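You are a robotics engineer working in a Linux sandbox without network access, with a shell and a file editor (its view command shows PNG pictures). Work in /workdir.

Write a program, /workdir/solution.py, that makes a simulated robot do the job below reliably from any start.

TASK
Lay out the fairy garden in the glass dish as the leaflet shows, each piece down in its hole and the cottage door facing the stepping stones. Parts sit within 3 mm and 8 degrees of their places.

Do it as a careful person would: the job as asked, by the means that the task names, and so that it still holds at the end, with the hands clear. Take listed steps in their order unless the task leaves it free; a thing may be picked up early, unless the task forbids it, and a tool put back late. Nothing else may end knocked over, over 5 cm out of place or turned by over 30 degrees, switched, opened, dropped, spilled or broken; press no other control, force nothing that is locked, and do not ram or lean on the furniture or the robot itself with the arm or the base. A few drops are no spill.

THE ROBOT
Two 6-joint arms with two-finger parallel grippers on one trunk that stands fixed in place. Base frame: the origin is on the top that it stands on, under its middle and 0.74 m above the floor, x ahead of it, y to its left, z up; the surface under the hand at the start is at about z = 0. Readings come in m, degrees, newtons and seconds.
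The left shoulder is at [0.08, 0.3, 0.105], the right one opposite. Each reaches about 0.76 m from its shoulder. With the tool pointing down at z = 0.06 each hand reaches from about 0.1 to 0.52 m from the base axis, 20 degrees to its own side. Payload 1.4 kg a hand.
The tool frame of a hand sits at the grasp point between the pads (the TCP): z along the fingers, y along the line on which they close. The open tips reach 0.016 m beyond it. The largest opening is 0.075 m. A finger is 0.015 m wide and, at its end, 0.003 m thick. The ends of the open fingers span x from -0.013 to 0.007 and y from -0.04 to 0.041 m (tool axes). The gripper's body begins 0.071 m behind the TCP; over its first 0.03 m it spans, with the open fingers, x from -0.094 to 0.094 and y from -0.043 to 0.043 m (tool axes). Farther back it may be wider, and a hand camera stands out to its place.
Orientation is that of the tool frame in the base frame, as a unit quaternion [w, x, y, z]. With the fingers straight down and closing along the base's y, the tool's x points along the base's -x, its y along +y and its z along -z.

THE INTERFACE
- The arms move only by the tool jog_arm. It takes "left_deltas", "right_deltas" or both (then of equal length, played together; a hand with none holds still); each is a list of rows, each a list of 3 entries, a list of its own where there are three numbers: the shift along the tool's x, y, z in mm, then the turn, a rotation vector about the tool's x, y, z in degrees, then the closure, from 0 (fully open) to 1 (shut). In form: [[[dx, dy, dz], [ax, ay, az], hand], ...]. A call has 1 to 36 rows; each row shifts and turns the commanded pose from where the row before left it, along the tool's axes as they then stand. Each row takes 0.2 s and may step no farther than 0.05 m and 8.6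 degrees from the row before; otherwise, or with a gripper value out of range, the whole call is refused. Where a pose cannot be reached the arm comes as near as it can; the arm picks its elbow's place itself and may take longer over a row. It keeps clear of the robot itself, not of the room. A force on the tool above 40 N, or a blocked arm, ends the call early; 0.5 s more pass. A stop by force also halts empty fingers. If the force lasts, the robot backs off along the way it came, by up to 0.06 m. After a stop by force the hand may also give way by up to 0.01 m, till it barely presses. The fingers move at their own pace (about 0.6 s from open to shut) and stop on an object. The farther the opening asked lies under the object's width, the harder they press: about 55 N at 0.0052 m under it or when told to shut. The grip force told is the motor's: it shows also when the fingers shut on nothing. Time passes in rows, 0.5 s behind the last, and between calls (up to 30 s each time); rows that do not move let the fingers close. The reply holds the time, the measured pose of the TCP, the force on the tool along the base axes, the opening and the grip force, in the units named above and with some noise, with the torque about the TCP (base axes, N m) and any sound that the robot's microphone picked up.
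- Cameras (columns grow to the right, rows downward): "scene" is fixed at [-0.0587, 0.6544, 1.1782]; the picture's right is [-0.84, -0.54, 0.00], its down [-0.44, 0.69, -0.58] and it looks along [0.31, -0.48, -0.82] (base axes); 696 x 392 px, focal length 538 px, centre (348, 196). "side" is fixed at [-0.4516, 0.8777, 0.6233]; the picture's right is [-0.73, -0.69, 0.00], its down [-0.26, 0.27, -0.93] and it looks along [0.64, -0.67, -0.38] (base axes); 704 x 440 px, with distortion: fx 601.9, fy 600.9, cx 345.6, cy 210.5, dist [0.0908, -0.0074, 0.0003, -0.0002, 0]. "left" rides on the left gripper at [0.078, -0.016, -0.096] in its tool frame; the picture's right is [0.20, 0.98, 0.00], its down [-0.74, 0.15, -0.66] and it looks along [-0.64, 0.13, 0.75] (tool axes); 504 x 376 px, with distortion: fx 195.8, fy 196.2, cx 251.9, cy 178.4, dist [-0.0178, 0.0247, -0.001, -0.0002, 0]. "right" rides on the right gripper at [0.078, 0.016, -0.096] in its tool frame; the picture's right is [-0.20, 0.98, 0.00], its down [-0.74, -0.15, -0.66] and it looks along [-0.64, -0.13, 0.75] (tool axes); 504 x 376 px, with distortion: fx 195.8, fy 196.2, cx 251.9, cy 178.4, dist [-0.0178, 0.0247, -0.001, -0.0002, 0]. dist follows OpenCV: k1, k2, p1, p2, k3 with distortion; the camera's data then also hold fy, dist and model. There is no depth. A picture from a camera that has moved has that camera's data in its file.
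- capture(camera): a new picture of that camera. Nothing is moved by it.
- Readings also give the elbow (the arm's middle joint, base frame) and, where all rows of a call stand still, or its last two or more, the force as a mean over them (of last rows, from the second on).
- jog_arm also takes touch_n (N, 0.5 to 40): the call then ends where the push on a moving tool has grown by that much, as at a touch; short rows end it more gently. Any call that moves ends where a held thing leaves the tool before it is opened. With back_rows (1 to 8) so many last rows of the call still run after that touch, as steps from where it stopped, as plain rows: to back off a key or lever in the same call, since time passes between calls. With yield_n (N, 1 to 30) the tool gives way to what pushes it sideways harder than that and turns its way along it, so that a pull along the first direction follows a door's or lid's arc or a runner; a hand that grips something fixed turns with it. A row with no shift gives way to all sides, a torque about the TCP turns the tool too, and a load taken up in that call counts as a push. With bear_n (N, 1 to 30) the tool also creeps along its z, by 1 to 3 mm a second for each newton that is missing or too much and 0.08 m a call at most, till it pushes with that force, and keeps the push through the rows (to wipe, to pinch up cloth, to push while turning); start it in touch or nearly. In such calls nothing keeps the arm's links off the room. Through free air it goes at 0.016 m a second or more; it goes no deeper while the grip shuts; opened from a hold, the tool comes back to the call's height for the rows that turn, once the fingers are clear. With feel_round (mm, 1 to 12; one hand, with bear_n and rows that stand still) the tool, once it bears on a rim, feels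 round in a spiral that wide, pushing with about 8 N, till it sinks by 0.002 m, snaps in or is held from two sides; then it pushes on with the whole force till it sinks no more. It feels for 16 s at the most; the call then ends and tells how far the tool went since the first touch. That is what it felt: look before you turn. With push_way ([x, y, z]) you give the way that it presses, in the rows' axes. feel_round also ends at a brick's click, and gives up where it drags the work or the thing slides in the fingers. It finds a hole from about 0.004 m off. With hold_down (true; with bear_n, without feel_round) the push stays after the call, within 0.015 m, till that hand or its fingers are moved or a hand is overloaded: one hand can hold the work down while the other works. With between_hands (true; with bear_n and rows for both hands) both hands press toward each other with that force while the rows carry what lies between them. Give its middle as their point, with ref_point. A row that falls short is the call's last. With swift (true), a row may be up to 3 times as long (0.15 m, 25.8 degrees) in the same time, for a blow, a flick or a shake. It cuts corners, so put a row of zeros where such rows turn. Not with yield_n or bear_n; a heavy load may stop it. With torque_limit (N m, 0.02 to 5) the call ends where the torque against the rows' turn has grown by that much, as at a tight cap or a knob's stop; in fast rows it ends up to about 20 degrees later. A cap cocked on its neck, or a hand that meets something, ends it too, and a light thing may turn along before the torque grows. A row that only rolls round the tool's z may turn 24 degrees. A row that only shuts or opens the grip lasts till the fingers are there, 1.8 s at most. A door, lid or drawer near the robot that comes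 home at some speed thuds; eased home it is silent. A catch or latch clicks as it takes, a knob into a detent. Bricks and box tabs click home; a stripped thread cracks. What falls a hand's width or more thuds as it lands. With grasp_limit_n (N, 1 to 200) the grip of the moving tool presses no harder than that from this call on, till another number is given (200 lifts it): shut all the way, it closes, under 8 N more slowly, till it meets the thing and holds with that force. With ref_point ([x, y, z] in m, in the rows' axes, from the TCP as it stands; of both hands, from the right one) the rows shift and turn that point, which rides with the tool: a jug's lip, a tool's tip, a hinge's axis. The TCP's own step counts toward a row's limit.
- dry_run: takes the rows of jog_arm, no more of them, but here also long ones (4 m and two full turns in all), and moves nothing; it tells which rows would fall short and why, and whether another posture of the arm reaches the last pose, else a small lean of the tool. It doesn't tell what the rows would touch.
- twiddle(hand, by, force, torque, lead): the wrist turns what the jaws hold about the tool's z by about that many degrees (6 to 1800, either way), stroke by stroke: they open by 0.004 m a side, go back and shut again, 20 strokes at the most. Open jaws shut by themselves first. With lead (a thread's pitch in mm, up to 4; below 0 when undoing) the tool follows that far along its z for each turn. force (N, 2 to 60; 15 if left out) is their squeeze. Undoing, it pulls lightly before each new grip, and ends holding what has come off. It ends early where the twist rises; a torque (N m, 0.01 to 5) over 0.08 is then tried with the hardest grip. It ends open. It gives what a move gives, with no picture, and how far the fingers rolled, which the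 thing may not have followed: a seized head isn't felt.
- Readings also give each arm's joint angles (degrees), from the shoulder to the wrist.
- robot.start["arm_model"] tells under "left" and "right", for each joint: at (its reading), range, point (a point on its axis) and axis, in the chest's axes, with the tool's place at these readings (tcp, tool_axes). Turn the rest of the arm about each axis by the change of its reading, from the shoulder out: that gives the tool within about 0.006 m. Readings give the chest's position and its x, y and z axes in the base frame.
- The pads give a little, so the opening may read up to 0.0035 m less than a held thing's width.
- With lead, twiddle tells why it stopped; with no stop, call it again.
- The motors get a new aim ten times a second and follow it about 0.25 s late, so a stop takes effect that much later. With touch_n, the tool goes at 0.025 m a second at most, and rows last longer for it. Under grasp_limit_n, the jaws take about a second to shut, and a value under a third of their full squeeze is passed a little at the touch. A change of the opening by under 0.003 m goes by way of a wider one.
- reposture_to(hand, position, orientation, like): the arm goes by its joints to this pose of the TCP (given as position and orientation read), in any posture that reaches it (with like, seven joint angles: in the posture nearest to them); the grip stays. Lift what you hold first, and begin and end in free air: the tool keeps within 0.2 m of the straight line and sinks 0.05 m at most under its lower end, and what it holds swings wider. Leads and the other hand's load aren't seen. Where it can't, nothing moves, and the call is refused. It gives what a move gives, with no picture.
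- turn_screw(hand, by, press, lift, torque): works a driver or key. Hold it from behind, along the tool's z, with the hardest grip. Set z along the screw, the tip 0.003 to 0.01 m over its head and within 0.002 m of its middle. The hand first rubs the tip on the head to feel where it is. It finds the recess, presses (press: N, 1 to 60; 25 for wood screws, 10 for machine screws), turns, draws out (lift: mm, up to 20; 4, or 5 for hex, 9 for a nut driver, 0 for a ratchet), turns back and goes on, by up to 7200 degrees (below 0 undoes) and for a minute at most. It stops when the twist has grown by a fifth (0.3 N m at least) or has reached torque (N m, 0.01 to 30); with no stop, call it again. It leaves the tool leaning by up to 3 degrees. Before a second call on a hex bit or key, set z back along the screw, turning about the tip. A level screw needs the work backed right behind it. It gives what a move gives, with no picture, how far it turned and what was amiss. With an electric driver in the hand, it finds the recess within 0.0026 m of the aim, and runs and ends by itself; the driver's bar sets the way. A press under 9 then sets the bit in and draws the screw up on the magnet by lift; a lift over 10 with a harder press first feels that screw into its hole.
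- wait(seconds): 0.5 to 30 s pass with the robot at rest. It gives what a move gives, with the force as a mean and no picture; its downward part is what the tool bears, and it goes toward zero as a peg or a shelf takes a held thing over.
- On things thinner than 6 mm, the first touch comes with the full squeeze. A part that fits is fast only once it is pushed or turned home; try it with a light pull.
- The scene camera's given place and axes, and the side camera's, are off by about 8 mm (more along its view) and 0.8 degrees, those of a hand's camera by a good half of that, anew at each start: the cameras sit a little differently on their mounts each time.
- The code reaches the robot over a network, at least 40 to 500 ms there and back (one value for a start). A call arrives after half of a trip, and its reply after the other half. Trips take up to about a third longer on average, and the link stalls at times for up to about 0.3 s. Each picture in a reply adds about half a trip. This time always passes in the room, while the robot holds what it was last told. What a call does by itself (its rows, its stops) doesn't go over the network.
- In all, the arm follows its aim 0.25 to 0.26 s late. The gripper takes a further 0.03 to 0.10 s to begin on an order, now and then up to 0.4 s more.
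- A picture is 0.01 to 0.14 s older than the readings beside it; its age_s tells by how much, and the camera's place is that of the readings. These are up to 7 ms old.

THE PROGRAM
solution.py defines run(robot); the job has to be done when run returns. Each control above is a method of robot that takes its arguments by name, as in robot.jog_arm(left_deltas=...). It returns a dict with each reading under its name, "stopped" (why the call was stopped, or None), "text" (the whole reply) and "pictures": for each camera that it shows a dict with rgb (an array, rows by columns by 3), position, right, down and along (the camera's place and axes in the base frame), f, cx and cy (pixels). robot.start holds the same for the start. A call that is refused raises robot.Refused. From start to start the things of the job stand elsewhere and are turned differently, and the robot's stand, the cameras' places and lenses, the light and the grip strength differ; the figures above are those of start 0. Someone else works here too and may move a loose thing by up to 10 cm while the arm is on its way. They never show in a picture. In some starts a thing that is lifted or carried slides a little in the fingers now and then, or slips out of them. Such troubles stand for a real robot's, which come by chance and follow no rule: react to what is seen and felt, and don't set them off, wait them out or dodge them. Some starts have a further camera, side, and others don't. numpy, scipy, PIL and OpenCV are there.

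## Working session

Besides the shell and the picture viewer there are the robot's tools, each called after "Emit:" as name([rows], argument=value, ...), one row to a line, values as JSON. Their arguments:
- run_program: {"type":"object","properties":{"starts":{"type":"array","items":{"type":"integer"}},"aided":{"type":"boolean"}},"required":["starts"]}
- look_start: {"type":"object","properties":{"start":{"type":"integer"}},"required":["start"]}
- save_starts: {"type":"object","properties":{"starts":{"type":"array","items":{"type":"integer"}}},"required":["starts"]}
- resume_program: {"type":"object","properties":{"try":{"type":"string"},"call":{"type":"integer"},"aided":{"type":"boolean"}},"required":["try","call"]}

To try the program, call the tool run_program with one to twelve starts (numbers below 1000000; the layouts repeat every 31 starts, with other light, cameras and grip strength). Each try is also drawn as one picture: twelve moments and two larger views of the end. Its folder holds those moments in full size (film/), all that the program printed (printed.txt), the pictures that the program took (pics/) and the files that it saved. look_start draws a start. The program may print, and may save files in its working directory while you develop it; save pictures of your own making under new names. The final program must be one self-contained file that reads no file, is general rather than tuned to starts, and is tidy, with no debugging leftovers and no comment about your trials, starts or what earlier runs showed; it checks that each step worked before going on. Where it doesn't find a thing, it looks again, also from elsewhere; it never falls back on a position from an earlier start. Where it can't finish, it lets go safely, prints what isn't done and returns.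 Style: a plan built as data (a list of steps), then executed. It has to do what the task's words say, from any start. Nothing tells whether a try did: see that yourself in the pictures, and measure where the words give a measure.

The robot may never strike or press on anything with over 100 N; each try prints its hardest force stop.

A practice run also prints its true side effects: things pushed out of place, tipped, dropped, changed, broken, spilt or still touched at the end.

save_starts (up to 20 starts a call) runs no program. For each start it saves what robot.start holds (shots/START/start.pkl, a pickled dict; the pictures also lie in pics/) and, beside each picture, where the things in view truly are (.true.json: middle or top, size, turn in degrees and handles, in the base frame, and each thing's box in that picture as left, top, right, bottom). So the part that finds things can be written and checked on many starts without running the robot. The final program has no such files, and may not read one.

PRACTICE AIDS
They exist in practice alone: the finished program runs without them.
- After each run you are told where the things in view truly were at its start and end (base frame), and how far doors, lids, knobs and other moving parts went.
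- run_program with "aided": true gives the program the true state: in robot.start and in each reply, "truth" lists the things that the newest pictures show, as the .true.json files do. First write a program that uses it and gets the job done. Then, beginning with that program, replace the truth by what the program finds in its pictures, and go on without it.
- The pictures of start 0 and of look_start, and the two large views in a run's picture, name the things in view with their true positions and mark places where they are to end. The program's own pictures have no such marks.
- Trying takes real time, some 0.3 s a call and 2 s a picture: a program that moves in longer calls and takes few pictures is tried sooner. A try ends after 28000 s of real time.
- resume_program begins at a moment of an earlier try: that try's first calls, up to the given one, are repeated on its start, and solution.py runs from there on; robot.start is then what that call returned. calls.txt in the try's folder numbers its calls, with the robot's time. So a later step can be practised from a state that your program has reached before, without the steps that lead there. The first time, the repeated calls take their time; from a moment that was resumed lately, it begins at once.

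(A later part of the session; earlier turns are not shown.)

```bash
cd /workdir; cat src/p8*.py src/p9*.py
```

```text
# --------------------------------------------------------------------------------- skills

# Stances (swing, radius, height, tilt, roll) high above everything, from which a hand sees its side.
SURVEY = ((0, 0.2, 0.165, 2, 0), (-5, 0.25, 0.17, 5, 70), (35, 0.22, 0.165, 3, 100), (60, 0.2, 0.165, 2, 15),
          (75, 0.32, 0.21, 17, -15), (40, 0.3, 0.2, 12, 70), (30, 0.33, 0.21, 17, 10), (0, 0.33, 0.2, 15, -10),
          (-35, 0.33, 0.21, 17, 10), (-65, 0.2, 0.165, 2, 15), (-90, 0.18, 0.16, 3, 80), (-82, 0.19, 0.16, 3, -60),
          (-70, 0.3, 0.2, 12, -10), (-40, 0.3, 0.2, 12, -70), (0, 0.24, 0.17, 5, -100))
PARKED = (25, 0.22, 0.24, 20, 0)
# Points of the dish that the last check looks at, and from which side.
INSPECTION = ((-60, -20, 215), (-50, 10, 150), (0, -10, 270), (60, -20, 325), (50, 10, 30))
# Where a piece is offered to its hole, one try after the other, in units of the hole's play.
OFFERS = np.vstack([np.zeros((3, 3)), ring(1.1, 0, count=3), -ring(1.1, 0, count=3), ring(2.1, 0, count=9)])
PATIENCE = 4000  # seconds after which no new try at a step is begun


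def persist(action, *arguments, tries=3):
    """Run an action until it ends without a setback; returns whether it did."""
    for _ in range(tries):
        try:
            action(*arguments)
            return True
        except Setback as setback:
            print(f"Setback: {setback}.")
    return False


class Gardener:
    """Carries out the steps of a plan with both hands."""

    def __init__(self, robot, plan):
        self.robot, self.plan = robot, plan
        self.world = World([step.piece for step in plan])
        self.hands = [Hand(robot, self.world, side) for side in SHOULDER]
        self.cameras = {name: Frame(self.world.belief, None, camera_pose(data), spread(0.5, 0.5, 7, 7))
                        for name, data in robot.start["pictures"].items() if name not in SHOULDER}
        self.surveys = 0
        self.route = None  # that of the piece taken last
        self.tight = False  # whether the piece at hand can only be had from close to other things
        self.retry = False  # whether a failed delivery may be tried again with the same grasp

    @property
    def out_of_time(self):
        return max(hand.clock for hand in self.hands) - self.robot.start["time"] > PATIENCE

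    def terrain(self, *without):
        return Terrain(self.world, without, self.tight)

    def park(self, busy=None):
        for hand in self.hands:
            parked = hand.stance(*PARKED)
            if hand is not busy and abs(hand.aim - parked).max() > DEG:
                hand.travel(parked, self.terrain())

    # --- looking

    def overview(self):
        return [Picture(self.robot.capture(camera=name)["pictures"][name], camera) for name, camera in self.cameras.items()]

    def survey(self):
        """Look over the whole table, from other stances each time."""
        for hand in self.hands:
            hand.drive(hand.aloft(hand.joints, 0.17), hand.stance(*PARKED))
        pictures = self.overview()
        variation = np.array([8, 0, 0, 0, 20]) * np.sin(2 * self.surveys)
        self.surveys += 1
        for hand in self.hands:
            for stance in SURVEY:
                hand.drive(*[hand.stance(*(stance + variation))] * 2)
                pictures.append(hand.look())
                hand.see_fingers(pictures[-1])
            hand.drive(hand.stance(*PARKED))
        self.world.take_stock(pictures, FOUND)
        self.world.map_clutter(pictures)

    def views(self, point, bearings, distance, hands):
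        """Pictures of a point from about these sides, by whichever hand gets there best; none where no hand does."""
        for bearing in bearings:
            terrain = self.terrain()
            (cost, joints), hand = min(((hand.vantage(point, bearing, distance, terrain), hand) for hand in hands),
                                       key=lambda option: option[0][0])
            if np.isfinite(cost):
                self.park(hand)
                if persist(hand.travel, joints, terrain, tries=1):
                    yield hand.look()

    def search(self, thing):
        """Look for a thing round its last place, and then everywhere."""
        print(f"Looking for the {thing.name}.")
        if thing.parent is self.world.holder:
            thing.parent.known = False
        if thing.ever_seen:
            bearings = (np.array([180, 90, 270, 0]) + 35 * len(thing.false_leads[1:])) * DEG
            pictures = list(self.views(thing.centre, bearings, 0.24, self.hands))
            self.park()
            self.world.take_stock(pictures + self.overview(), SURE)
        if not thing.known and self.surveys < 8:
            self.survey()
        thing.vain_searches = 0 if thing.known else thing.vain_searches + 1
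        log("  searched", thing.name, thing.known, versus(thing))  # DEV

    # --- taking

    @staticmethod
    def above(hand, pose, line, distances=(0.065, 0.05, 0.04, 0.03)):
        """Joints back from a pose along a line, at the first of the distances that is within easy reach."""
        options = hand.tool.joints_for(raised(pose, np.array(distances), unit(line)))
        return options[np.argmax(np.minimum(joint_room(options), 3 * DEG) + 0.1 * np.minimum(options[:, 2], 36 * DEG)
                                 + 5 * np.minimum(hand.clearance(options, hand.width), 12 * MM))]

    def sight(self, hand, piece):
        """Look at the piece that the hand is about to take, and at its neighbours.

        If a search has already confirmed it after a miss, the fingers will tell whether it is there.
        """
        picture, before = hand.look(), piece.pose
        score = self.world.observe(picture, piece)
        log("  sight", piece.name, score, change(before, piece.pose) / spread(1, 1, 1, 1), versus(piece))  # DEV
        if (score or 0) < FOUND and not piece.misses_at(piece.pose):
            piece.call_in_question()
            raise Setback(f"the {piece.name} is not where it was")
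        self.world.review(picture, piece.centre, [piece])
        if not near(before, piece.pose, 9 * MM, 12 * DEG):
            raise Setback(f"the {piece.name} stands otherwise than it seemed")

    def fetch(self, piece, route):
        hand, line, hold = route.hand, route.grasp.approach, inverse(piece.pose) @ route.grasp.pose
        self.park(hand)
        hand.travel(self.above(hand, route.grasp.pose, line), self.terrain(), route.grasp.opening)
        hand.approach = line
        hand.tool.age()
        self.sight(hand, piece)
        hand.hover(raised(piece.pose @ hold, 20 * MM, line), PAD, 3 * MM)
        self.sight(hand, piece)
        level = (piece.pose @ hold)[Z, 3]
        for _ in range(3):
            hand.hover(raised(piece.pose @ hold, 7 * MM, unit(line)), PAD, 1.2 * MM)
            hand.sink(level, 8 * MM)
            log("   down", _, change(hand.pose, piece.pose @ hold) / spread(1, 1, 1, 1), versus(piece))  # DEV
            if hand.pose[Z, 3] > level - 1.1 * MM:
                break
        if hand.pose[Z, 3] > level + 4 * MM:
            raise hand.balk(hand.pose, f"does not get down to the {piece.name}")
        hand.relax()
        hand.pinch()
        if not max(route.width - 6 * MM, 1.5 * MM) < hand.width < route.width + 4 * MM:
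            log("   width", hand.width / MM)  # DEV
            hand.jaws(open_for(route.width))
            piece.call_in_question()
            raise hand.balk(hand.pose, f"did not close on the {piece.name}")
        piece.put(between_pads(inverse(hand.pose) @ piece.pose, hold), piece.freedom * 0, hand.tool)
        piece.loosen(np.array([1 * DEG, 2 * DEG, 0.7 * DEG * bool(piece.kind.yaws), 1 * MM, 0.6 * MM, 0.8 * MM]))
        hand.load, hand.grip = piece, hand.width
        self.world.table_end = max(self.world.table_end, piece.centre[Y])
        self.route, self.retry = route._replace(grasp=route.grasp._replace(pose=hand.pose)), True
        log("   held", hand.width / MM, change(inverse(hold), piece.local) / spread(1, 1, 1, 1), versus(piece))  # DEV
        hand.rise(34 * MM)

    # --- placing

    def watch(self, hand, piece, goal, still):
        """Look at a held piece and at what it is to go into. Unless it is taken to be `still`, it may have slid."""
        picture = hand.look()
        before = piece.local  # DEV
        piece.loosen(0.1 * piece.freedom)
        held = self.world.observe(picture, piece, still)
        base = self.world.observe(picture, goal.base) if goal.base else None
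        self.world.review(picture, piece.centre, [piece, goal.base])
        log("  watch", np.array([held, base], float) * 100, change(before, piece.local) / spread(1, 1, 1, 1), versus(piece, goal.base))  # DEV
        if base is not None and base < MISSING:
            goal.base.known = False
            raise Setback(f"the {goal.base.name} is not where it was")

    def bring(self, hand, piece, goal):
        """Carry a held piece over its goal; returns the goal, turned the way that suits the hand."""
        for _ in range(3):
            terrain = self.terrain()
            poses, costs = releases(hand, piece.kind, inverse(piece.local)[None], hand.width, goal, terrain)
            if not np.isfinite(costs.min()):
                raise Setback(f"the {piece.name} can't be set down the way it is held")
            planned = poses[costs.argmin(), 0]
            goal = goal._replace(local=goal.local @ inverse(goal_pose(goal)) @ planned @ piece.local)
            hand.travel(self.above(hand, raised(planned, goal.depth), UP, (0.03, 0.022, 0.016, 0.012)), terrain)
            self.watch(hand, piece, goal, still=hand.grip < 6 * MM)  # a flat piece shows only its edge, which tells little
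            if near(planned, goal_pose(goal) @ inverse(piece.local), 8 * MM, 5 * DEG):
                return goal
        raise Setback(f"the {piece.name} keeps shifting in the fingers")

    def insert(self, hand, piece, goal):
        """Offer a held piece to its hole until it sinks in, and push it home; returns the goal as it was met."""
        def target(height):
            return shift(offer - drift + (goal.depth + height) * UP) @ goal_pose(goal) @ inverse(piece.local)

        play = {"chimney": 1.1, "fence": 1.3}.get(piece.name, 2) * MM
        drift = np.zeros(3)  # how the hand veers on its way down
        for count, offer in enumerate(OFFERS * play):
            if count in (0, 2, 9):
                goal = self.bring(hand, piece, goal)
            if count < 3 or count % 2:
                hand.hover(target(6 * MM), origin(piece.local), 3 * MM)
                self.watch(hand, piece, goal, still=True)
            hand.hover(target(4 * MM), origin(piece.local), 0.45 * play)
            rim = target(0)[Z, 3]
            reach = min(goal.depth, apply(target(-goal.depth), TIPS)[:, Z].min() - goal_pose(goal)[Z, 3])
            for _ in range(2):
                hand.sink(rim - goal.depth - 12 * MM, 8 * MM)
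                sunk = rim - hand.pose[Z, 3]
                log("   landed", count, "%.1f of %.1f" % (sunk / MM, reach / MM), change(piece.pose, goal_pose(goal)) / spread(1, 1, 1, 1), hand.force, versus(piece, goal.base))  # DEV
                if goal.depth == 0 and sunk > 10 * MM:
                    hand.rise(40 * MM)
                    raise hand.balk(hand.pose, f"feels no table under the {piece.name}")
                if goal.depth == 0 or sunk > max(0.6 * reach, 2 * MM):
                    return goal
                if sunk < 2.5 * MM:
                    break
            drift += 0.35 * (origin(piece.pose) - origin(goal_pose(goal)) - offer).clip(-3 * MM, 3 * MM) * (1, 1, 0)
            self.world.feel(piece, goal.base, -np.clip(sunk, -4 * MM, 3 * MM))
            hand.rise(14 * MM + max(sunk, 0))
        self.retry = False
        raise hand.balk(hand.pose, f"does not get the {piece.name} into its hole")

    def let_go(self, hand):
        hand.relax()
        terrain = self.terrain()
        openings = [min(hand.width + extra * MM, WIDE_OPEN) for extra in (24, 16, 10, 6)]
        rooms = [min(hand.room(hand.joints[None], terrain, opening, laden=False)[0], 3) for opening in openings]
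        hand.load.put(hand.pose @ hand.load.local, spread(2, 3, 2, 2))
        hand.load = None
        hand.jaws(openings[np.argmax(rooms)])

    def verify(self, hand, piece):
        """Look at a piece that the hand has set down; at one in its seat, from two sides."""
        side = np.cross(origin(hand.camera.pose) - piece.centre, UP)
        side *= np.sign(side @ -self.world.dish.pose[:3, Y])
        bearings = [np.arctan2(side[Y], side[X])] if piece.seat else []
        scores = []
        for picture in itertools.chain([hand.look()], self.views(piece.centre, bearings, 0.17, [hand])):
            self.world.observe(picture, self.world.dish)
            scores.append(self.world.observe(picture, piece))
            log("  verify", scores[-1], piece.home, change(piece.seat.local, piece.local) / spread(1, 1, 1, 1) if piece.seat else "", versus(piece, piece.parent))  # DEV
        piece.known = min((score for score in scores if score is not None), default=0) >= FOUND

    def deliver(self, hand, goal):
        piece = hand.load
        try:
            goal = self.insert(hand, piece, goal)
            self.let_go(hand)
        finally:
            # Whether let go or slipped out, a piece that left the hand over its goal is first sought there.
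            if not hand.load and length((piece.centre - piece.centre_at(goal_pose(goal)))[:2]) < 0.015:
                known = piece.known
                doubt = spread(1, 1.2, 0.8, 0.8) if goal.name else IN_SLOT if goal.base else spread(0.05, 3, 1.5, 0.1)
                piece.put(goal.local, doubt, goal.base, goal if goal.name else None)
                piece.known = known
        hand.rise(45 * MM)
        self.verify(hand, piece)

    def stopovers(self, piece):
        """Places where a piece can stand and wait for a new grasp."""
        if piece.name == "fence":
            return self.world.free_slots(piece)
        return free_places(piece, self.terrain(piece), np.eye(4))

    def put_aside(self, hand):
        """Stand a held piece on a free place, or else leave it where it was taken."""
        piece, terrain = hand.load, self.terrain()
        goals = self.stopovers(piece)
        costs = [releases(hand, piece.kind, inverse(piece.local)[None], hand.width, goal, terrain)[1].min()
                 + 10 * length(origin(goal_pose(goal)) - piece.centre) for goal in goals]
        if np.isfinite(costs).any():
            persist(self.deliver, hand, goals[np.argmin(costs)], tries=1)
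        if hand.load:
            pose, line = self.route.grasp.pose, self.route.grasp.approach
            hand.travel(self.above(hand, pose, line), terrain)
            hand.approach = line
            hand.hover(raised(pose, 12 * MM, line), PAD, 2 * MM)
            hand.sink(pose[Z, 3], 6 * MM)
            self.let_go(hand)
            piece.known = False
            hand.rise(45 * MM)

    # --- steps

    def piece_for(self, step):
        """The piece that a step is about; of twins, the one on the same side as the step's hole."""
        pieces = [piece for piece in self.world.pieces if piece.name == step.piece]
        seated = {piece.seat.name: piece for piece in pieces if piece.seat}
        if step.seat in seated:
            return seated[step.seat]
        loose = sorted((piece for piece in pieces if not piece.seat), key=lambda piece: piece.centre[Y])
        steps = sorted((other for other in self.plan if other.piece == step.piece and other.seat not in seated),
                       key=lambda other: goal_pose(self.world.seat(other.seat))[Y, 3])
        return loose[steps.index(step)]

    def steps(self):
        """The plan's steps. Of the fences, the one with the longer way goes first: it may stop over in the other's hole."""
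        def way(step):
            return length(origin(goal_pose(self.world.seat(step.seat))) - self.world.holder.centre)

        fences = sorted((step for step in self.plan if step.piece == "fence"), key=way)
        return [fences.pop() if step.piece == "fence" else step for step in self.plan]

    def done(self, step):
        return self.piece_for(step).home

    def ready(self, goal):
        """Whether what a goal builds on is in its place, for all that is known."""
        return goal.base is self.world.dish or goal.base.home or not goal.base.known

    def way_aside(self, piece, point, terrain):
        """The best route that takes a piece to a free place well away from a point."""
        places = [place for place in self.stopovers(piece) if length(origin(goal_pose(place)) - point) > 0.125]
        routes = direct_routes(self.hands, piece.kind, piece.pose, places, terrain)
        return min(routes, key=lambda route: route.cost, default=NO_ROUTE)

    def next_move(self, piece, goal):
        """What to move next, and how: the piece itself, or one of the fewest others that keep the hands from it."""
        def route_without(others):
            terrain = self.terrain(piece, *others)
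            if self.ready(goal):
                return plan_route(self.hands, piece, goal, terrain, self.stopovers)
            return self.way_aside(piece, piece.centre, terrain)

        def distance(other):
            return min(length(other.centre - point) for point in (piece.centre, origin(goal_pose(goal))))

        in_the_way = self.world.riders(piece)
        if not in_the_way:
            self.tight = False
            route = route_without([])
            if route.cost > 20:
                self.tight = True
                bolder = route_without([])
                self.tight = bolder.cost + 5 < route.cost
                route = bolder if self.tight else route
            if route.hand:
                return piece, route
            crowd = [other for other in self.world.others(piece) if other in self.world.pieces and distance(other) < 0.12]
            crowd.sort(key=lambda other: (other.home, distance(other)))
            in_the_way = crowd if crowd and route_without(crowd).hand else []
            for spared in in_the_way[::-1]:
                rest = [other for other in in_the_way if other is not spared]
                in_the_way = rest if rest and route_without(rest).hand else in_the_way
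        for other in in_the_way:
            top = [other, *self.world.riders(other)][-1]
            route = self.way_aside(top, piece.centre, self.terrain(top))
            if route.hand:
                return top, route
        if piece.misses_at(piece.pose) < 3:
            piece.call_in_question()
        raise Setback(f"no hand can take the {piece.name} where it lies")

    def advance(self, piece, goal):
        """Take a piece one leg of the way to its goal."""
        for thing in (self.world.dish, *self.world.pieces):
            needed = thing in (piece, goal.base, self.world.dish)
            if not thing.known and (thing.vain_searches < 6 if needed else self.surveys < 3):
                self.search(thing)
            if needed and not thing.known:
                raise Setback(f"the {thing.name} is nowhere to be seen")
        if self.route and self.route.hand.load:
            if self.retry:
                self.retry = False
                self.deliver(self.route.hand, self.route.goal)
            else:
                self.put_aside(self.route.hand)
        elif not piece.home:
            if piece.centre[X] < 0.18:  # near the trunk, a hand left over the dish would bar the other's way
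                self.park()
            piece, route = self.next_move(piece, goal)
            log("ROUTE", piece.name, route.hand.side, "cost %.1f tilt %.0f width %.0f" % (route.cost, np.arccos(-route.grasp.pose[2, 2] * .99999) / DEG, route.width / MM), route.goal.name, route.hand.tool.joints_for(route.grasp.pose) / DEG)  # DEV
            self.fetch(piece, route)
            self.deliver(route.hand, route.goal)

    def place(self, step):
        """Carry out a step. While what it builds on is not ready, its piece is only taken off the dish."""
        piece, goal = self.piece_for(step), self.world.seat(step.seat)
        for _ in range(12):
            must_wait = not self.ready(goal) and self.world.support(piece.centre[None], piece)[0] < SOIL * MM
            if piece.home or must_wait or self.out_of_time:
                return
            if not persist(self.advance, piece, goal, tries=1) and not piece.known and piece.vain_searches > 2:
                return

    def inspect(self):
        """Look at the whole garden from several sides, and again at each piece that leaves a doubt."""
        def look_at(point, *bearings):
            facing = np.arctan2(dish.pose[Y, X], dish.pose[X, X])
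            for picture in self.views(point, facing + np.array(bearings) * DEG, 0.19, self.hands):
                self.world.observe(picture, dish)
                for seated in scores:
                    score = self.world.observe(picture, seated) if length(seated.centre - point) < 0.1 else None
                    scores[seated] += [] if score is None else [score]

        dish = self.world.dish
        scores = {piece: [] for piece in self.world.pieces if piece.seat}
        for x, y, bearing in INSPECTION if scores else ():
            look_at(apply(dish.pose, np.array([[x, y, SOIL + 15]]) * MM)[0], bearing)
        for piece in scores:
            if not piece.home or max(scores[piece], default=0) < FOUND:
                look_at(piece.centre, 240, 0, 120)
            if scores[piece]:
                piece.known = max(scores[piece]) >= FOUND
            log("  inspect", piece.name, piece.home, len(scores[piece]), change(piece.seat.local, piece.local) / spread(1, 1, 1, 1), versus(piece, piece.parent))  # DEV

    def withdraw(self):
        """Set down whatever is still held and take the hands clear."""
        for hand in self.hands:
            if hand.load:
                self.put_aside(hand)
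        self.park()
# ----------------------------------------------------------------------------------- plan

Step = namedtuple("Step", "piece seat")
PLAN = [
    Step("pond", "pond"),
    Step("stone", "door stone"),
    Step("stone", "gate stone"),
    Step("cottage", "cottage"),
    Step("roof", "cottage top"),
    Step("chimney", "roof peg"),
    Step("yellow toadstool", "right toadstool"),
    Step("red toadstool", "left toadstool"),
    Step("red toadstool", "front toadstool"),
    Step("fern", "left fern"),
    Step("fern", "right fern"),
    Step("moss", "moss"),
    Step("fence", "left fence"),
    Step("fence", "right fence"),
]


def run(robot):
    gardener = Gardener(robot, PLAN)
    persist(gardener.survey)
    work(gardener)  # DEV
def work(gardener):  # DEV
    for _ in range(3):
        for step in gardener.steps():
            gardener.place(step)
        persist(gardener.inspect)
        if all(map(gardener.done, PLAN)) or gardener.out_of_time:
            break
    persist(gardener.withdraw)
    for step in PLAN:
        if not gardener.done(step):
            print(f"Not done: the {step.piece} is not in its place ({step.seat}).")
```

```bash
cd /workdir/dev; ls; cat at.py; cat ov.py; cat ed.py; cat _t.py | head -60
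```

```text
__pycache__
_e.py
_t.py
at.py
ba.py
ba2.py
ba3.py
base.py
build.py
cal.py
cal2.py
ck.py
core.py
cov.py
cov2.py
cov3.py
cu.py
devtail.py
dims.py
door.py
dr.py
dr2.py
ds.py
dump.py
e1.py
e2.py
e3.py
e4.py
e5.py
ed.py
edge.py
fake.py
feas.py
fing.py
fl.py
fr.py
fr2.py
g10.py
g5.py
g6.py
g7.py
g8.py
g9.py
geo.py
heldev.py
heldset.py
hist.py
jj.py
k0.py
kb.py
kc.py
kc2.py
kc3.py
kin.py
km
km.py
kr.py
ks.py
kz.py
lay.py
ld.py
lg
ln.py
mc.py
mc2.py
mcr
mont.py
mv.py
nm.py
o1.py
o2.py
o3.py
of.py
one.py
ov.py
pb.py
pb10.py
pb11.py
pb2.py
pb3.py
pb4.py
pb5.py
pb6.py
pb7.py
pb8.py
pb9.py
pf.py
pf2.py
pf3.py
pf4.py
pr.py
pr2.py
pr3.py
prb.py
q1.py
q2.py
q3.py
q4.py
q5.py
q6.py
rec.py
rp.py
sc.py
sm.py
smoke.py
sv.py
sv2.py
swing.py
t1.py
t2.py
t3.py
top.py
truth.py
vis.py
w1.py
wt.py
wy.py
wy2.py
wy3.py
wy4.py
# state of a run at a call, in the classes of the present code
from core import *
import core,types,io,contextlib,os
from rec import *
def at(run,stop):
    f=f'/workdir/tmp/at_{run}_{stop}.pkl'
    if not os.path.exists(f):
        m=sys.modules['used']=types.ModuleType('used');exec(compile(open(f'/workdir/runs/{run}/used.py').read(),'used','exec'),m.__dict__)
        R=Replay(run,stop);m._R[0]=R;got=[];init=m.Gardener.__init__
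        m.Gardener.__init__=lambda s,*a:(got.append(s),init(s,*a))[1]
        try:
            with contextlib.redirect_stdout(io.StringIO()): m._run(R)
        except End: pass
        G=got[0];G.robot=None;G.route=G.route if hasattr(G.route,"grasp") else None
        for h in G.hands: h.robot=None
        pickle.dump(G,open(f,'wb'))
    sys.modules['used']=core;G=pickle.load(open(f,'rb'));W0=World([s.piece for s in PLAN])
    for t,t0 in zip(G.world.things,W0.things): t.kind=KINDS[t.name];t.__dict__={**t0.__dict__,**t.__dict__}
    G.world.__dict__={**W0.__dict__,**G.world.__dict__}
    for h in G.hands: h.robot=types.SimpleNamespace(dry_run=lambda **k:{'text':''})
    G.tight=False
    return G
def named(G,n): return [p for p in G.world.things if n in p.name]
def show(r): return f"{r.hand.side} cost {r.cost:.1f} w{r.width/MM:.0f} {r.goal.name or (origin(goal_pose(r.goal))*1000).round()} {(r.hand.tool.joints_for(r.grasp.pose)/DEG).round()} line {r.grasp.approach}" if r.hand else 'none'
if __name__=='__main__':
    G=at(sys.argv[1],int(sys.argv[2]))
    for t in G.world.things: print(t.name,t.known,t.home,(t.centre*1000).round(),round(t.tilt/DEG))
# ov.py RUN call... : the belief drawn on the captures at these calls
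from at import *
run=sys.argv[1];want=[int(a) for a in sys.argv[2:]];o=[]
caps={i:(k['camera'],r) for i,(n,k,r) in enumerate(tape(run)) if n=='capture' and any(0<=i-w<12 for w in want)}
for w in want:
    i=min(c for c in caps if c>=w);side,r=caps[i];G=at(run,i);h=[h for h in G.hands if h.side==side][0]
    p=Picture(r['pictures'][side],h.camera,h.joints,fingers_shape(round(h.width/MM)))
    items=[(p.fingers,h.tool.pose)]+[(t.shape,t.pose,G.world.blockers(p,t,t.pose)) for t in G.world.things if t.known and t.name!='leaflet' and length(t.centre-origin(h.pose))<.2]
    o.append(overlay(p,items,h=60,k=4,centre=apply(h.pose,PAD[None])[0],text=str(i)))
cv2.imwrite('/workdir/tmp/v.png',np.hstack(o))
def sub(f,a,b,n=1):
    f=find(f);s=open(f).read();assert a in s,(f,a);assert n==0 or s.count(a)==1,('many',a);open(f,'w').write(s.replace(a,b))
def between(f,a,b,new):
    f=find(f);s=open(f).read();i=s.index(a);j=s.index(b,i+1) if b else len(s);open(f,'w').write(s[:i]+new+s[j:])
def find(f):
    import glob
    return f if '/' in f else glob.glob(f'/workdir/src/{f}_*.py')[0]
from core import *
import types
np.set_printoptions(precision=1,suppress=True)
A=[]
for d in sorted(glob.glob('/workdir/shots/*'),key=lambda d:int(d.split('/')[-1])):
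    s=pickle.load(open(d+'/start.pkl','rb'));R=types.SimpleNamespace(start=s,capture=lambda camera:s)
    G=Gardener(R,PLAN)
    for h in G.hands:
        side=h.side
        pose=shift(s[side+'_position']);pose[:3,:3]=Rotation.from_quat(np.roll(s[side+'_orientation'],-1)).as_matrix()
        st=origin(inverse(h.mount)@inverse(pose)@camT(s['pictures'][side]))/MM
        p=h.look();sc=[];est=[]
        for k in range(3):
            p.refresh(False);J,doubt=G.world.belief.relation(h.tool,h.camera);f=p.match(p.fingers,h.tool.pose,doubt);sc.append(round(f.score*100) if f else 0)
            h.see_fingers(p);est.append(origin(inverse(h.mount)@h.camera.local)/MM)
        A.append(est[-1])
        if abs(st[2])>1.5 or min(sc)<70 or abs(est[-1]).max()>9 or abs(est[0]-est[-1]).max()>1.5: print(d.split('/')[-1],side,'stated',st,'true',est[0],est[-1],sc)
A=np.array(A);print(A.mean(0),A.std(0),A.min(0),A.max(0))
```

```bash
cd /workdir; grep -n "cottage" -A12 src/p2b_kit.py | head -90; cat dev/build.py
```

```text
4:# The dish's holes: x, y, depth, and the radius or the two half sides. The cottage is at +y.
5-HOLES = {
6-    "pond": (78, -25, 6, 23.35),
7-    "door stone": (4, 0, 6, 13.35),
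8-    "gate stone": (-3, -40, 6, 13.35),
9:    "cottage": (0, 50, 8, 23.1, 19.1),
10-    "right toadstool": (48, 18, 14, 6.1),
11-    "left toadstool": (-48, 14, 14, 6.1),
12-    "front toadstool": (-46, -36, 14, 6.1),
13-    "left fern": (-95, 52, 16, 18.3),
14-    "right fern": (95, 52, 16, 18.3),
15-    "moss": (-96, -26, 10, 19.35),
16-    "left fence": (-62, -75, 10, 27, 3.05),
17-    "right fence": (58, -75, 10, 27, 3.05),
18-}
19-# Seats on other pieces: that piece, the height of the seat on it, and its depth.
20:MOUNTS = {"cottage top": ("cottage", 33.1, 9), "roof peg": ("roof", 30, 11)}
21-# The plants: the radius and height of the plug, the profile of the leaves, and their roughness.
22-PLANTS = {"fern": (17, 30, ((5, 30), (17, 58), (14, 80)), 1.5), "moss": (18.1, 22, ((18.2, 22), (14, 31), (5, 36)), 3)}
23-HOLDER_SLOTS = shift([(50 * MM, 0, 11 * MM), (85 * MM, 0, 11 * MM)]) @ turn(Z, 90 * DEG)
24-GLASS_RIM = [Solid(wall) for side in (1, -1)
25-             for wall in (box(1.5, 92, 0, 56, x=133.5 * side), box(135, 1.5, 0, 56, y=90.5 * side))]
26-
27-
28-@lru_cache
29-def dish_shape(filled=frozenset()):
30-    mouths = [ring(*size, SOIL, x, y, 24) if len(size) == 1 else rectangle(*size, SOIL, x, y)
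31-              for name, (x, y, _, *size) in HOLES.items() if name not in filled]
32-    return Shape(Solid(box(135, 92, 0, SOIL), trust=0), Patch(rectangle(131, 88, SOIL), "soil", 0.05, darker=False),
--
41:def cottage_shape():
42-    def on_front(outline, paint):
43-        return Patch([(x, -18.2, z) for x, z in outline], paint, trust=0.5)
44-    door = on_front([(-5.6, 8), (5.6, 8), (5.6, 26), (2.5, 30), (-2.5, 30), (-5.6, 26)], "blue")
45-    windows = [on_front(rectangle(4.2, 5.2, 0, x, 25.3)[:, :2], "dark") for x in (-14.3, 14.3)]
46-    return Shape(Solid(box(22.1, 18.05, 0, 42.1), "cream"), Patch(rectangle(12.85, 8.8, 42.1)), door, *windows)
47-
48-
49-def roof_shape():
50-    tiles = Solid(np.vstack([rectangle(26.2, 22.5, 9), rectangle(26.1, 7.2, 30)]), "red")
51-    return Shape(tiles, Solid(box(12, 8, 0, 9), trust=0), Solid(turned((2.85, 30), (2.85, 41))))
52-
53-
--
103:    "cottage": Kind(cottage_shape(), ("cream", 38, 22), (0,), ((90, 0), (-90, 0), (0, 90), (0, -90)),
104-                    [Grip(30, 0, 36), Grip(30, 90, 44)]),
105-    "chimney": Kind(Shape(Solid(turned((7.1, 0), (7.1, 19.7)), "terracotta"), Patch(ring(3.4, 19.7, count=16))),
106-                    ("terracotta", 13, 8), (), ROLLED, [Grip(14, 0, 14)]),
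107-    "stone": Kind(Shape(Solid(turned((11.9, 0), (11.95, 15)), "pale")), ("light", 15, 12), (), ROLLED,
108-                  [Grip(14.5, 0, 24)]),
109-    "fence": Kind(fence_shape(), ("light", 24, 20), (0, 180), ((90, 0),), [Grip(26, 90, 52), Grip(28, 0, 4, 10)]),
110-}
import glob,sys
s='\n\n'.join(open(f).read() for f in sorted(glob.glob('/workdir/src/p*.py')))
dev=s+'\n\n'+open('/workdir/dev/devtail.py').read()
open('/workdir/tmp/built.py','w').write(dev)
if 'only' not in sys.argv: open('/workdir/solution.py','w').write(''.join(l for l in s.splitlines(True) if '# DEV' not in l) if 'final' in sys.argv else dev)
```

```bash
cd /workdir; cat dev/devtail.py; cat dev/rec.py; grep -l "swapped" runs/*/printed.txt; grep -n "swapped\|flipped\|Setback\|ROUTE\|Looking" runs/050_start332/printed.txt | cut -c1-150 | head -90
```

```text
import sys,time,traceback,pickle,os,json;sys.path.insert(0,'/workdir/dev')
np.set_printoptions(precision=1,suppress=True,linewidth=200,floatmode='fixed')
cv2.setNumThreads(1)
_R=[None]
_TN={'pond':'toy pond','stone':'stepping stone','cottage':'toy cottage','roof':'cottage roof','chimney':'chimney pot','fern':'button fern','moss':'moss plug','fence':'picket fence','dish':'planting dish','holder':'ornament holder'}
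def log(*a): print(getattr(_R[0],'n',''),*[f'{x:.2f}' if isinstance(x,float) else x for x in a])
def versus(th,base=None):
    tr=getattr(_R[0],'__dict__',{}).get('truth') or []
    def true(t):
        c=[u for u in tr if u['name']==_TN.get(t.name,t.name)]
        return min(c,key=lambda u:length(t.centre-u['centre'])) if c else None
    u=true(th);b=true(base) if isinstance(base,Thing) else None
    if not u: return ''
    e=th.centre-u['centre']-((base.centre-b['centre'])*(1,1,0) if b else 0)
    return f"| err {e/MM} tilt {th.tilt/DEG:.0f}/{u['tilt']} foot {u['foot_top_z'][0]}"
class _P(pickle.Pickler):
    def persistent_id(s,o):
        if o is _R[0]: return ('robot',)
        if isinstance(o,type) and globals().get(o.__name__) is o: return ('cls',o.__name__)
        for n,k in KINDS.items():
            if o is k: return ('kind',n)
            if o is k.shape: return ('shape',n)
        if isinstance(o,Shape): return ('shape','dish' if o.radius>.1 else 'fern' if o.radius>.035 else 'moss')
class _U(pickle.Unpickler):
    def persistent_load(s,p): return _R[0] if p[0]=='robot' else globals()[p[1]] if p[0]=='cls' else KINDS[p[1]] if p[0]=='kind' else KINDS[p[1]].shape
_adv=Gardener.advance
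def _advance(self,*a):
    if os.path.exists('tape.pkl') and hasattr(_R[0],'_f') and '_f' in _R[0].__dict__:
        os.makedirs('snap',exist_ok=True)
        with open(f'snap/{_R[0].n}.pkl','wb') as f: _P(f).dump(self)
    return _adv(self,*a)
Gardener.advance=_advance
_run=run
def run(robot):
    from rec import Rec
    so=sys.stdout;sys.stdout=open('out.txt','w',buffering=1);_R[0]=Rec(robot);t=time.time()
    import shutil,resource;shutil.copy('/workdir/tmp/built.py','used.py')
    try:
        if robot.start.get('time',1)>0:
            r,n=open('/workdir/tmp/resume.txt').read().split();_R[0].n=int(n)
            work(_U(open(f'/workdir/runs/{r}/snap/{n}.pkl','rb')).load())
        else: _run(_R[0])
        if robot.start.get('truth') or 'truth' in _R[0].__dict__: _R[0].capture(camera='scene')
    except Exception: traceback.print_exc(file=sys.stdout);print('CRASH',file=so)
    print('real',round(time.time()-t),'cpu',round(time.process_time()),'MB',resource.getrusage(0).ru_maxrss//1000);sys.stdout=so
import pickle,sys,time
class Rec:
    def __init__(s,robot):
        s._r=robot;s.start=robot.start;s.Refused=robot.Refused;s._f=open('tape.pkl','wb');s.n=0
        pickle.dump(('start',{},dict(robot.start)),s._f)
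    def __getattr__(s,name):
        def call(**kw):
            s.n+=1
            if s.n>1250: raise RuntimeError('cap')
            try: r=getattr(s._r,name)(**kw)
            except s.Refused as e:
                pickle.dump((name,kw,'refused '+str(e)),s._f);s._f.flush();raise
            pickle.dump((name,kw,dict(r)),s._f);s._f.flush();s.last=r
            if r.get('truth'): s.truth=r['truth']
            return r
        return call
def tape(run):
    import glob
    d=run if run.startswith('/') else sorted(glob.glob(f'/workdir/runs/*{run}'))[-1]
    with open(d+'/tape.pkl','rb') as f:
        while True:
            try: yield pickle.load(f)
            except Exception: return
class End(BaseException): pass
class Replay:
    class Refused(Exception): pass
    def __init__(s,run,stop=None): s._t=tape(run);s.start=next(s._t)[2];s.n=0;s.stop=stop;s.truth=s.start.get('truth')
    def __getattr__(s,name):
        def call(**kw):
            s.n+=1
            if s.stop and s.n>s.stop: raise End('stop')
            try: n,k,r=next(s._t)
            except StopIteration: raise End('tape over')
            if n!=name: raise End(f'diverged at {s.n}: {name} vs {n}')
            if isinstance(r,str): raise s.Refused(r)
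            if r.get('truth'): s.truth=r['truth']
            s.last=r
            return r
        return call
```

```bash
cd /workdir; grep -l "swapped" runs/*/out.txt; grep -n "swapped\|flipped\|Setback\|ROUTE\|Looking" runs/050_start332/out.txt | cut -c1-130 | head -70; grep -l "searched cottage.*tilt \(8\|9\)[0-9]" runs/*/out.txt; df -h /workdir | tail -1; nproc
```

```text
runs/050_start332/out.txt
20:66 ROUTE pond left cost 0.0 tilt 0 width 44 pond [21.7 37.3 77.7 63.0  0.5 -2.7]
34:95 ROUTE stone left cost 0.2 tilt 0 width 24 door stone [-43.6 -25.9 147.4  56.8   1.7  62.4]
51:131 ROUTE stone left cost 2.4 tilt 0 width 24 gate stone [ 16.8  45.7  63.8  68.6   0.6 -57.7]
65:159 ROUTE cottage right cost 45.5 tilt 47 width 36 None [24.7 30.8 97.5 11.3 28.3 35.1]
81:192 ROUTE cottage left cost 0.9 tilt 0 width 36 cottage [-43.1  34.3  78.8  64.7   2.0 -36.7]
83:Setback: the cottage is not where it was.
84:Looking for the cottage.
87:215 ROUTE cottage left cost 29.6 tilt 50 width 36 None [-62.1  10.2 122.7  15.3 -40.8 -44.8]
96:232     swapped 1 0.36 0.51
98:Setback: the left hand does not reach its place.
99:Setback: the cottage can't be set down the way it is held.
101:Looking for the cottage.
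104:258 ROUTE cottage left cost 29.6 tilt 50 width 36 None [-62.2   9.8 122.9  15.8 -40.7 -45.3]
113:275     swapped 1 0.40 0.55
115:Setback: the left hand does not reach its place.
116:Setback: the cottage can't be set down the way it is held.
118:Looking for the cottage.
121:306 ROUTE cottage left cost 29.6 tilt 50 width 36 None [-62.2  10.7 121.9  16.1 -40.9 -45.6]
124:311     swapped 1 0.28 0.53
126:Setback: the cottage stands otherwise than it seemed.
127:319 ROUTE cottage left cost 38.8 tilt 5 width 36 None [-44.1  32.5  82.5  59.1  -1.7 -38.9]
140:344 ROUTE cottage left cost 27.0 tilt 45 width 36 None [ 35.5   4.7 126.4  37.0  44.0  81.2]
149:361     swapped 1 0.26 0.44
151:Setback: the left hand does not reach its place.
152:Setback: the cottage can't be set down the way it is held.
154:Looking for the cottage.
156:387     swapped 2 0.40 0.55
158:387 ROUTE yellow toadstool left cost 0.0 tilt 0 width 24 right toadstool [-55.2  28.6  86.3  62.7   2.2  -4.6]
172:417 ROUTE red toadstool left cost 1.4 tilt 10 width 24 left toadstool [-61.5  47.2  57.5  70.2  12.2 -97.9]
186:445 ROUTE red toadstool left cost 0.1 tilt 0 width 24 front toadstool [-65.9  36.8  72.9  67.6   2.4 -55.4]
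200:474 ROUTE fern left cost 1.1 tilt 0 width 36 left fern [ 49.5  39.1  71.9  66.8  -0.2 -67.8]
215:507 ROUTE fern left cost 1.0 tilt 0 width 36 right fern [ 37.8 -22.8 143.1  58.1  -0.1  53.2]
230:540 ROUTE moss left cost 1.5 tilt 5 width 36 moss [ 39.2  15.1 110.6  55.4   4.0 -49.1]
239:556     swapped 2 0.47 0.67
245:567 ROUTE fence right cost 11.9 tilt 20 width 52 None [ 37.6  22.0 103.4  66.1  15.8 -50.2]
262:604 ROUTE fence left cost 1.1 tilt 5 width 52 left fence [-34.1  -2.2 117.1  59.2  -0.7 -24.6]
276:634 ROUTE fence right cost 4.4 tilt 20 width 52 right fence [ 32.4  17.6 109.1  63.0  16.9 -55.5]
301:685 ROUTE cottage left cost 24.7 tilt 44 width 36 None [ 34.5   3.3 127.9  34.8  42.8  78.6]
314:712 ROUTE cottage left cost 0.0 tilt 0 width 44 cottage [ 49.1   7.8 115.6  54.7  -0.3   9.6]
316:Setback: the cottage is not where it was.
317:Looking for the cottage.
319:731     swapped 1 0.53 0.69
321:Setback: no hand can take the cottage where it lies.
322:Looking for the cottage.
328:Setback: the cottage is nowhere to be seen.
329:Looking for the cottage.
333:898     flipped 47.00 19.44
335:898 ROUTE cottage left cost 29.3 tilt 47 width 36 None [  26.3   10.3  122.5   65.4  -43.5 -113.0]
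349:925 ROUTE cottage left cost 0.0 tilt 0 width 44 cottage [ 48.9   7.7 115.7  54.7  -0.3  10.3]
356:940     swapped 1 0.35 0.63
357:940     flipped 57.89 17.00
359:Setback: the cottage can't be set down the way it is held.
360:Setback: the cottage can't be set down the way it is held.
362:Looking for the cottage.
367:1030 ROUTE cottage left cost 25.5 tilt 46 width 36 None [  25.7    8.6  123.4   63.5  -42.9 -109.5]
380:1054 ROUTE cottage left cost 0.0 tilt 0 width 44 cottage [ 48.7   7.8 115.6  54.7  -0.2   9.2]
394:1086 ROUTE roof left cost 0.3 tilt 0 width 52 cottage top [-77.4  26.4  92.7  58.1   2.4 -96.5]
408:1116 ROUTE chimney left cost 1.7 tilt 5 width 14 roof peg [-63.4  34.1  81.3  57.1   1.9   1.2]
runs/027_start13/out.txt
runs/036_start115/out.txt
runs/039_start146/out.txt
runs/040_start193/out.txt
runs/050_start332/out.txt
/dev/vda        252G   23G   59G  29% /
2
```

```bash
cd /workdir/dev; ./lg 050_start332 170 240 'DRY|hover|swoop|regain' 170
```

```text
171 down 0 [0.1 -0.3 0 -0.6 0.4 1.3] | err [-2.1 -4.2 0.7] tilt 88/0 foot 0
174 down 1 [0.2 -0.6 0 -0.4 0.3 -0.4] | err [-2.1 -4.2 0.7] tilt 88/0 foot 0
177 held 35.30 [0 -0.6 0 -1.3 0 -0.5] | err [-2.2 -4.5 0.7] tilt 88/0 foot 0
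182 watch [20.6 nan] [0 0 0 0 0 0] | err [-4.6 -2.8 -1.6] tilt 1/87 foot 03
184 watch [17.3 nan] [0 0 0 0 0 0] | err [-4.5 -2.1 -2.2] tilt 1/87 foot 005
188 landed 0 1.0 of 0 [-1.2 1.5 0.1 -3.7 -3.2 0.8] [0.2 -0.3 4.9] | err [-4.8 -2.3 -2.8] tilt 2/89 foot 0
192 verify 0.35 False | err [-6.7 -3.3 -1.0] tilt 0/90 foot 0
192 ROUTE cottage left cost 0.9 tilt 0 width 36 cottage [-43.1 34.3 78.8 64.7 2.0 -36.7]
197 sight cottage 0.20 [0 0 0 0 0 0] | err [-6.7 -3.3 -1.0] tilt 0/90 foot 0
Setback: the cottage is not where it was.
Looking for the cottage.
215 find cottage [(0.59, 3.49, 342, 11, 22, 90), (0.42, 2.48, 344, 12, 23, 92)]
215 searched cottage True | err [-6.6 -3.5 -0.1] tilt 90/90 foot 0
215 ROUTE cottage left cost 29.6 tilt 50 width 36 None [-62.1 10.2 122.7 15.3 -40.8 -44.8]
218 sight cottage 0.68 [0 -0.2 0.3 0 0.1 -0.0] | err [-6.6 -3.6 -0.2] tilt 90/90 foot 0
220 sight cottage None [0 0 0 0 0 0] | err [-6.5 -3.7 0] tilt 90/90 foot 0
223 down 0 [0.1 0 -0.1 0.7 1.5 -0.5] | err [-6.3 -3.5 0] tilt 90/90 foot 0
226 held 35.30 [0 0.1 0 -0.4 0 0.1] | err [-6.3 -4.0 0] tilt 90/90 foot 0
230 watch [32.6 nan] [-0.9 1.2 -0.6 0.4 1.0 -0.1] | err [-6.3 -2.8 0.4] tilt 0/1 foot 027
232 swapped 1 0.36 0.51
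232 watch [36.3 nan] [140.5 0.1 112.2 26.2 -0.9 -32.9] | err [-5.7 -3.2 0.1] tilt 180/2 foot 002
Setback: the left hand does not reach its place.
Setback: the cottage can't be set down the way it is held.
Looking for the cottage.
```

```bash
cd /workdir/dev; grep -n "cottage" ../runs/050_start332/out.txt | head -12 | cut -c1-220; grep -n "find" ../runs/050_start332/out.txt | head -22 | cut -c1-200; cat ov.py >/dev/null; python ov.py 050_start332 163 228 232
```

```text
13:66 find cottage []
19:66 find cottage [(0.43, 2.49, 573, -156, 22, 91), (0.34, 1.74, 545, -149, 0, 0), (0.34, 1.93, 580, -156, 19, 94), (0.32, 1.92, 555, -128, 22, 94)]
65:159 ROUTE cottage right cost 45.5 tilt 47 width 36 None [24.7 30.8 97.5 11.3 28.3 35.1]
66:164   sight cottage 0.52 [-0.4  0.2  0.1 -0.2 -0.0  0.1] | err [-3.4 -2.7 -0.3] tilt 92/0 foot 0.0
68:166     shifted cottage 13.22 1.00 [ 0.3  4.6  0.9  2.0 -1.5 -1.0]
69:166   sight cottage 0.39 [ 0.3  4.6  0.9  1.4 -1.2 -0.6] | err [-2.1 -4.2  0.7] tilt 88/0 foot 0.0
81:192 ROUTE cottage left cost 0.9 tilt 0 width 36 cottage [-43.1  34.3  78.8  64.7   2.0 -36.7]
82:197   sight cottage 0.20 [0.0 0.0 0.0 0.0 0.0 0.0] | err [-6.7 -3.3 -1.0] tilt 0/90 foot 0.0
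83:Setback: the cottage is not where it was.
84:Looking for the cottage.
85:215 find cottage [(0.59, 3.49, 342, 11, 22, 90), (0.42, 2.48, 344, 12, 23, 92)]
86:215   searched cottage True | err [-6.6 -3.5 -0.1] tilt 90/90 foot 0.0
1:66 find dish [(0.82, 3.74, 328, 199, 0, 0)]
2:66 find holder [(0.66, 2.49, 328, -146, 0, 0)]
3:66 find leaflet [(0.57, 1.69, 498, 147, 0, 0), (0.35, 0.76, 501, -606, 0, 0), (0.26, 0.85, 608, 202, 0, 0)]
4:66 find leaflet [(0.36, 0.76, 501, -606, 0, 0)]
5:66 find pond [(0.78, 6.0, 420, 436, 0, 0)]
6:66 find roof [(0.68, 4.8, 103, -92, 0, 0)]
7:66 find fern [(0.74, 2.26, 144, 405, 0, 0), (0.71, 2.09, 370, 597, 0, 0), (0.51, 0.89, 313, 440, 0, 0)]
8:66 find fern [(0.72, 2.09, 370, 598, 0, 0), (0.5, 0.88, 312, 440, 0, 0)]
9:66 find moss [(0.78, 3.51, 313, 443, 0, 0)]
10:66 find red toadstool [(0.66, 2.41, 193, -92, 0, 0), (0.62, 2.39, 231, -164, 0, 0), (0.25, 1.18, 120, -149, 5, 78)]
11:66 find red toadstool [(0.62, 2.4, 231, -164, 0, 0)]
12:66 find yellow toadstool [(0.58, 2.48, 257, 5, 0, 0)]
13:66 find cottage []
14:66 find chimney [(0.71, 4.81, 235, -55, 0, 0)]
15:66 find stone [(0.72, 6.03, 173, 243, 0, 0), (0.65, 5.03, 495, 390, 0, 0)]
16:66 find stone [(0.65, 5.03, 496, 390, 0, 0)]
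19:66 find cottage [(0.43, 2.49, 573, -156, 22, 91), (0.34, 1.74, 545, -149, 0, 0), (0.34, 1.93, 580, -156, 19, 94), (0.32, 1.92, 555, -128, 22, 94)]
85:215 find cottage [(0.59, 3.49, 342, 11, 22, 90), (0.42, 2.48, 344, 12, 23, 92)]
102:258 find cottage [(0.57, 3.24, 341, 11, 22, 90), (0.52, 3.03, 342, 11, 22, 91)]
119:306 find cottage [(0.56, 3.22, 344, 9, 21, 90), (0.48, 2.8, 345, 9, 23, 93)]
155:387 find cottage [(0.53, 2.84, 375, 372, 21, 90), (0.48, 2.6, 375, 372, 21, 90)]
318:731 find cottage [(0.46, 2.66, 236, 476, 21, 89), (0.45, 3.31, 220, 490, 0, 0)]
```

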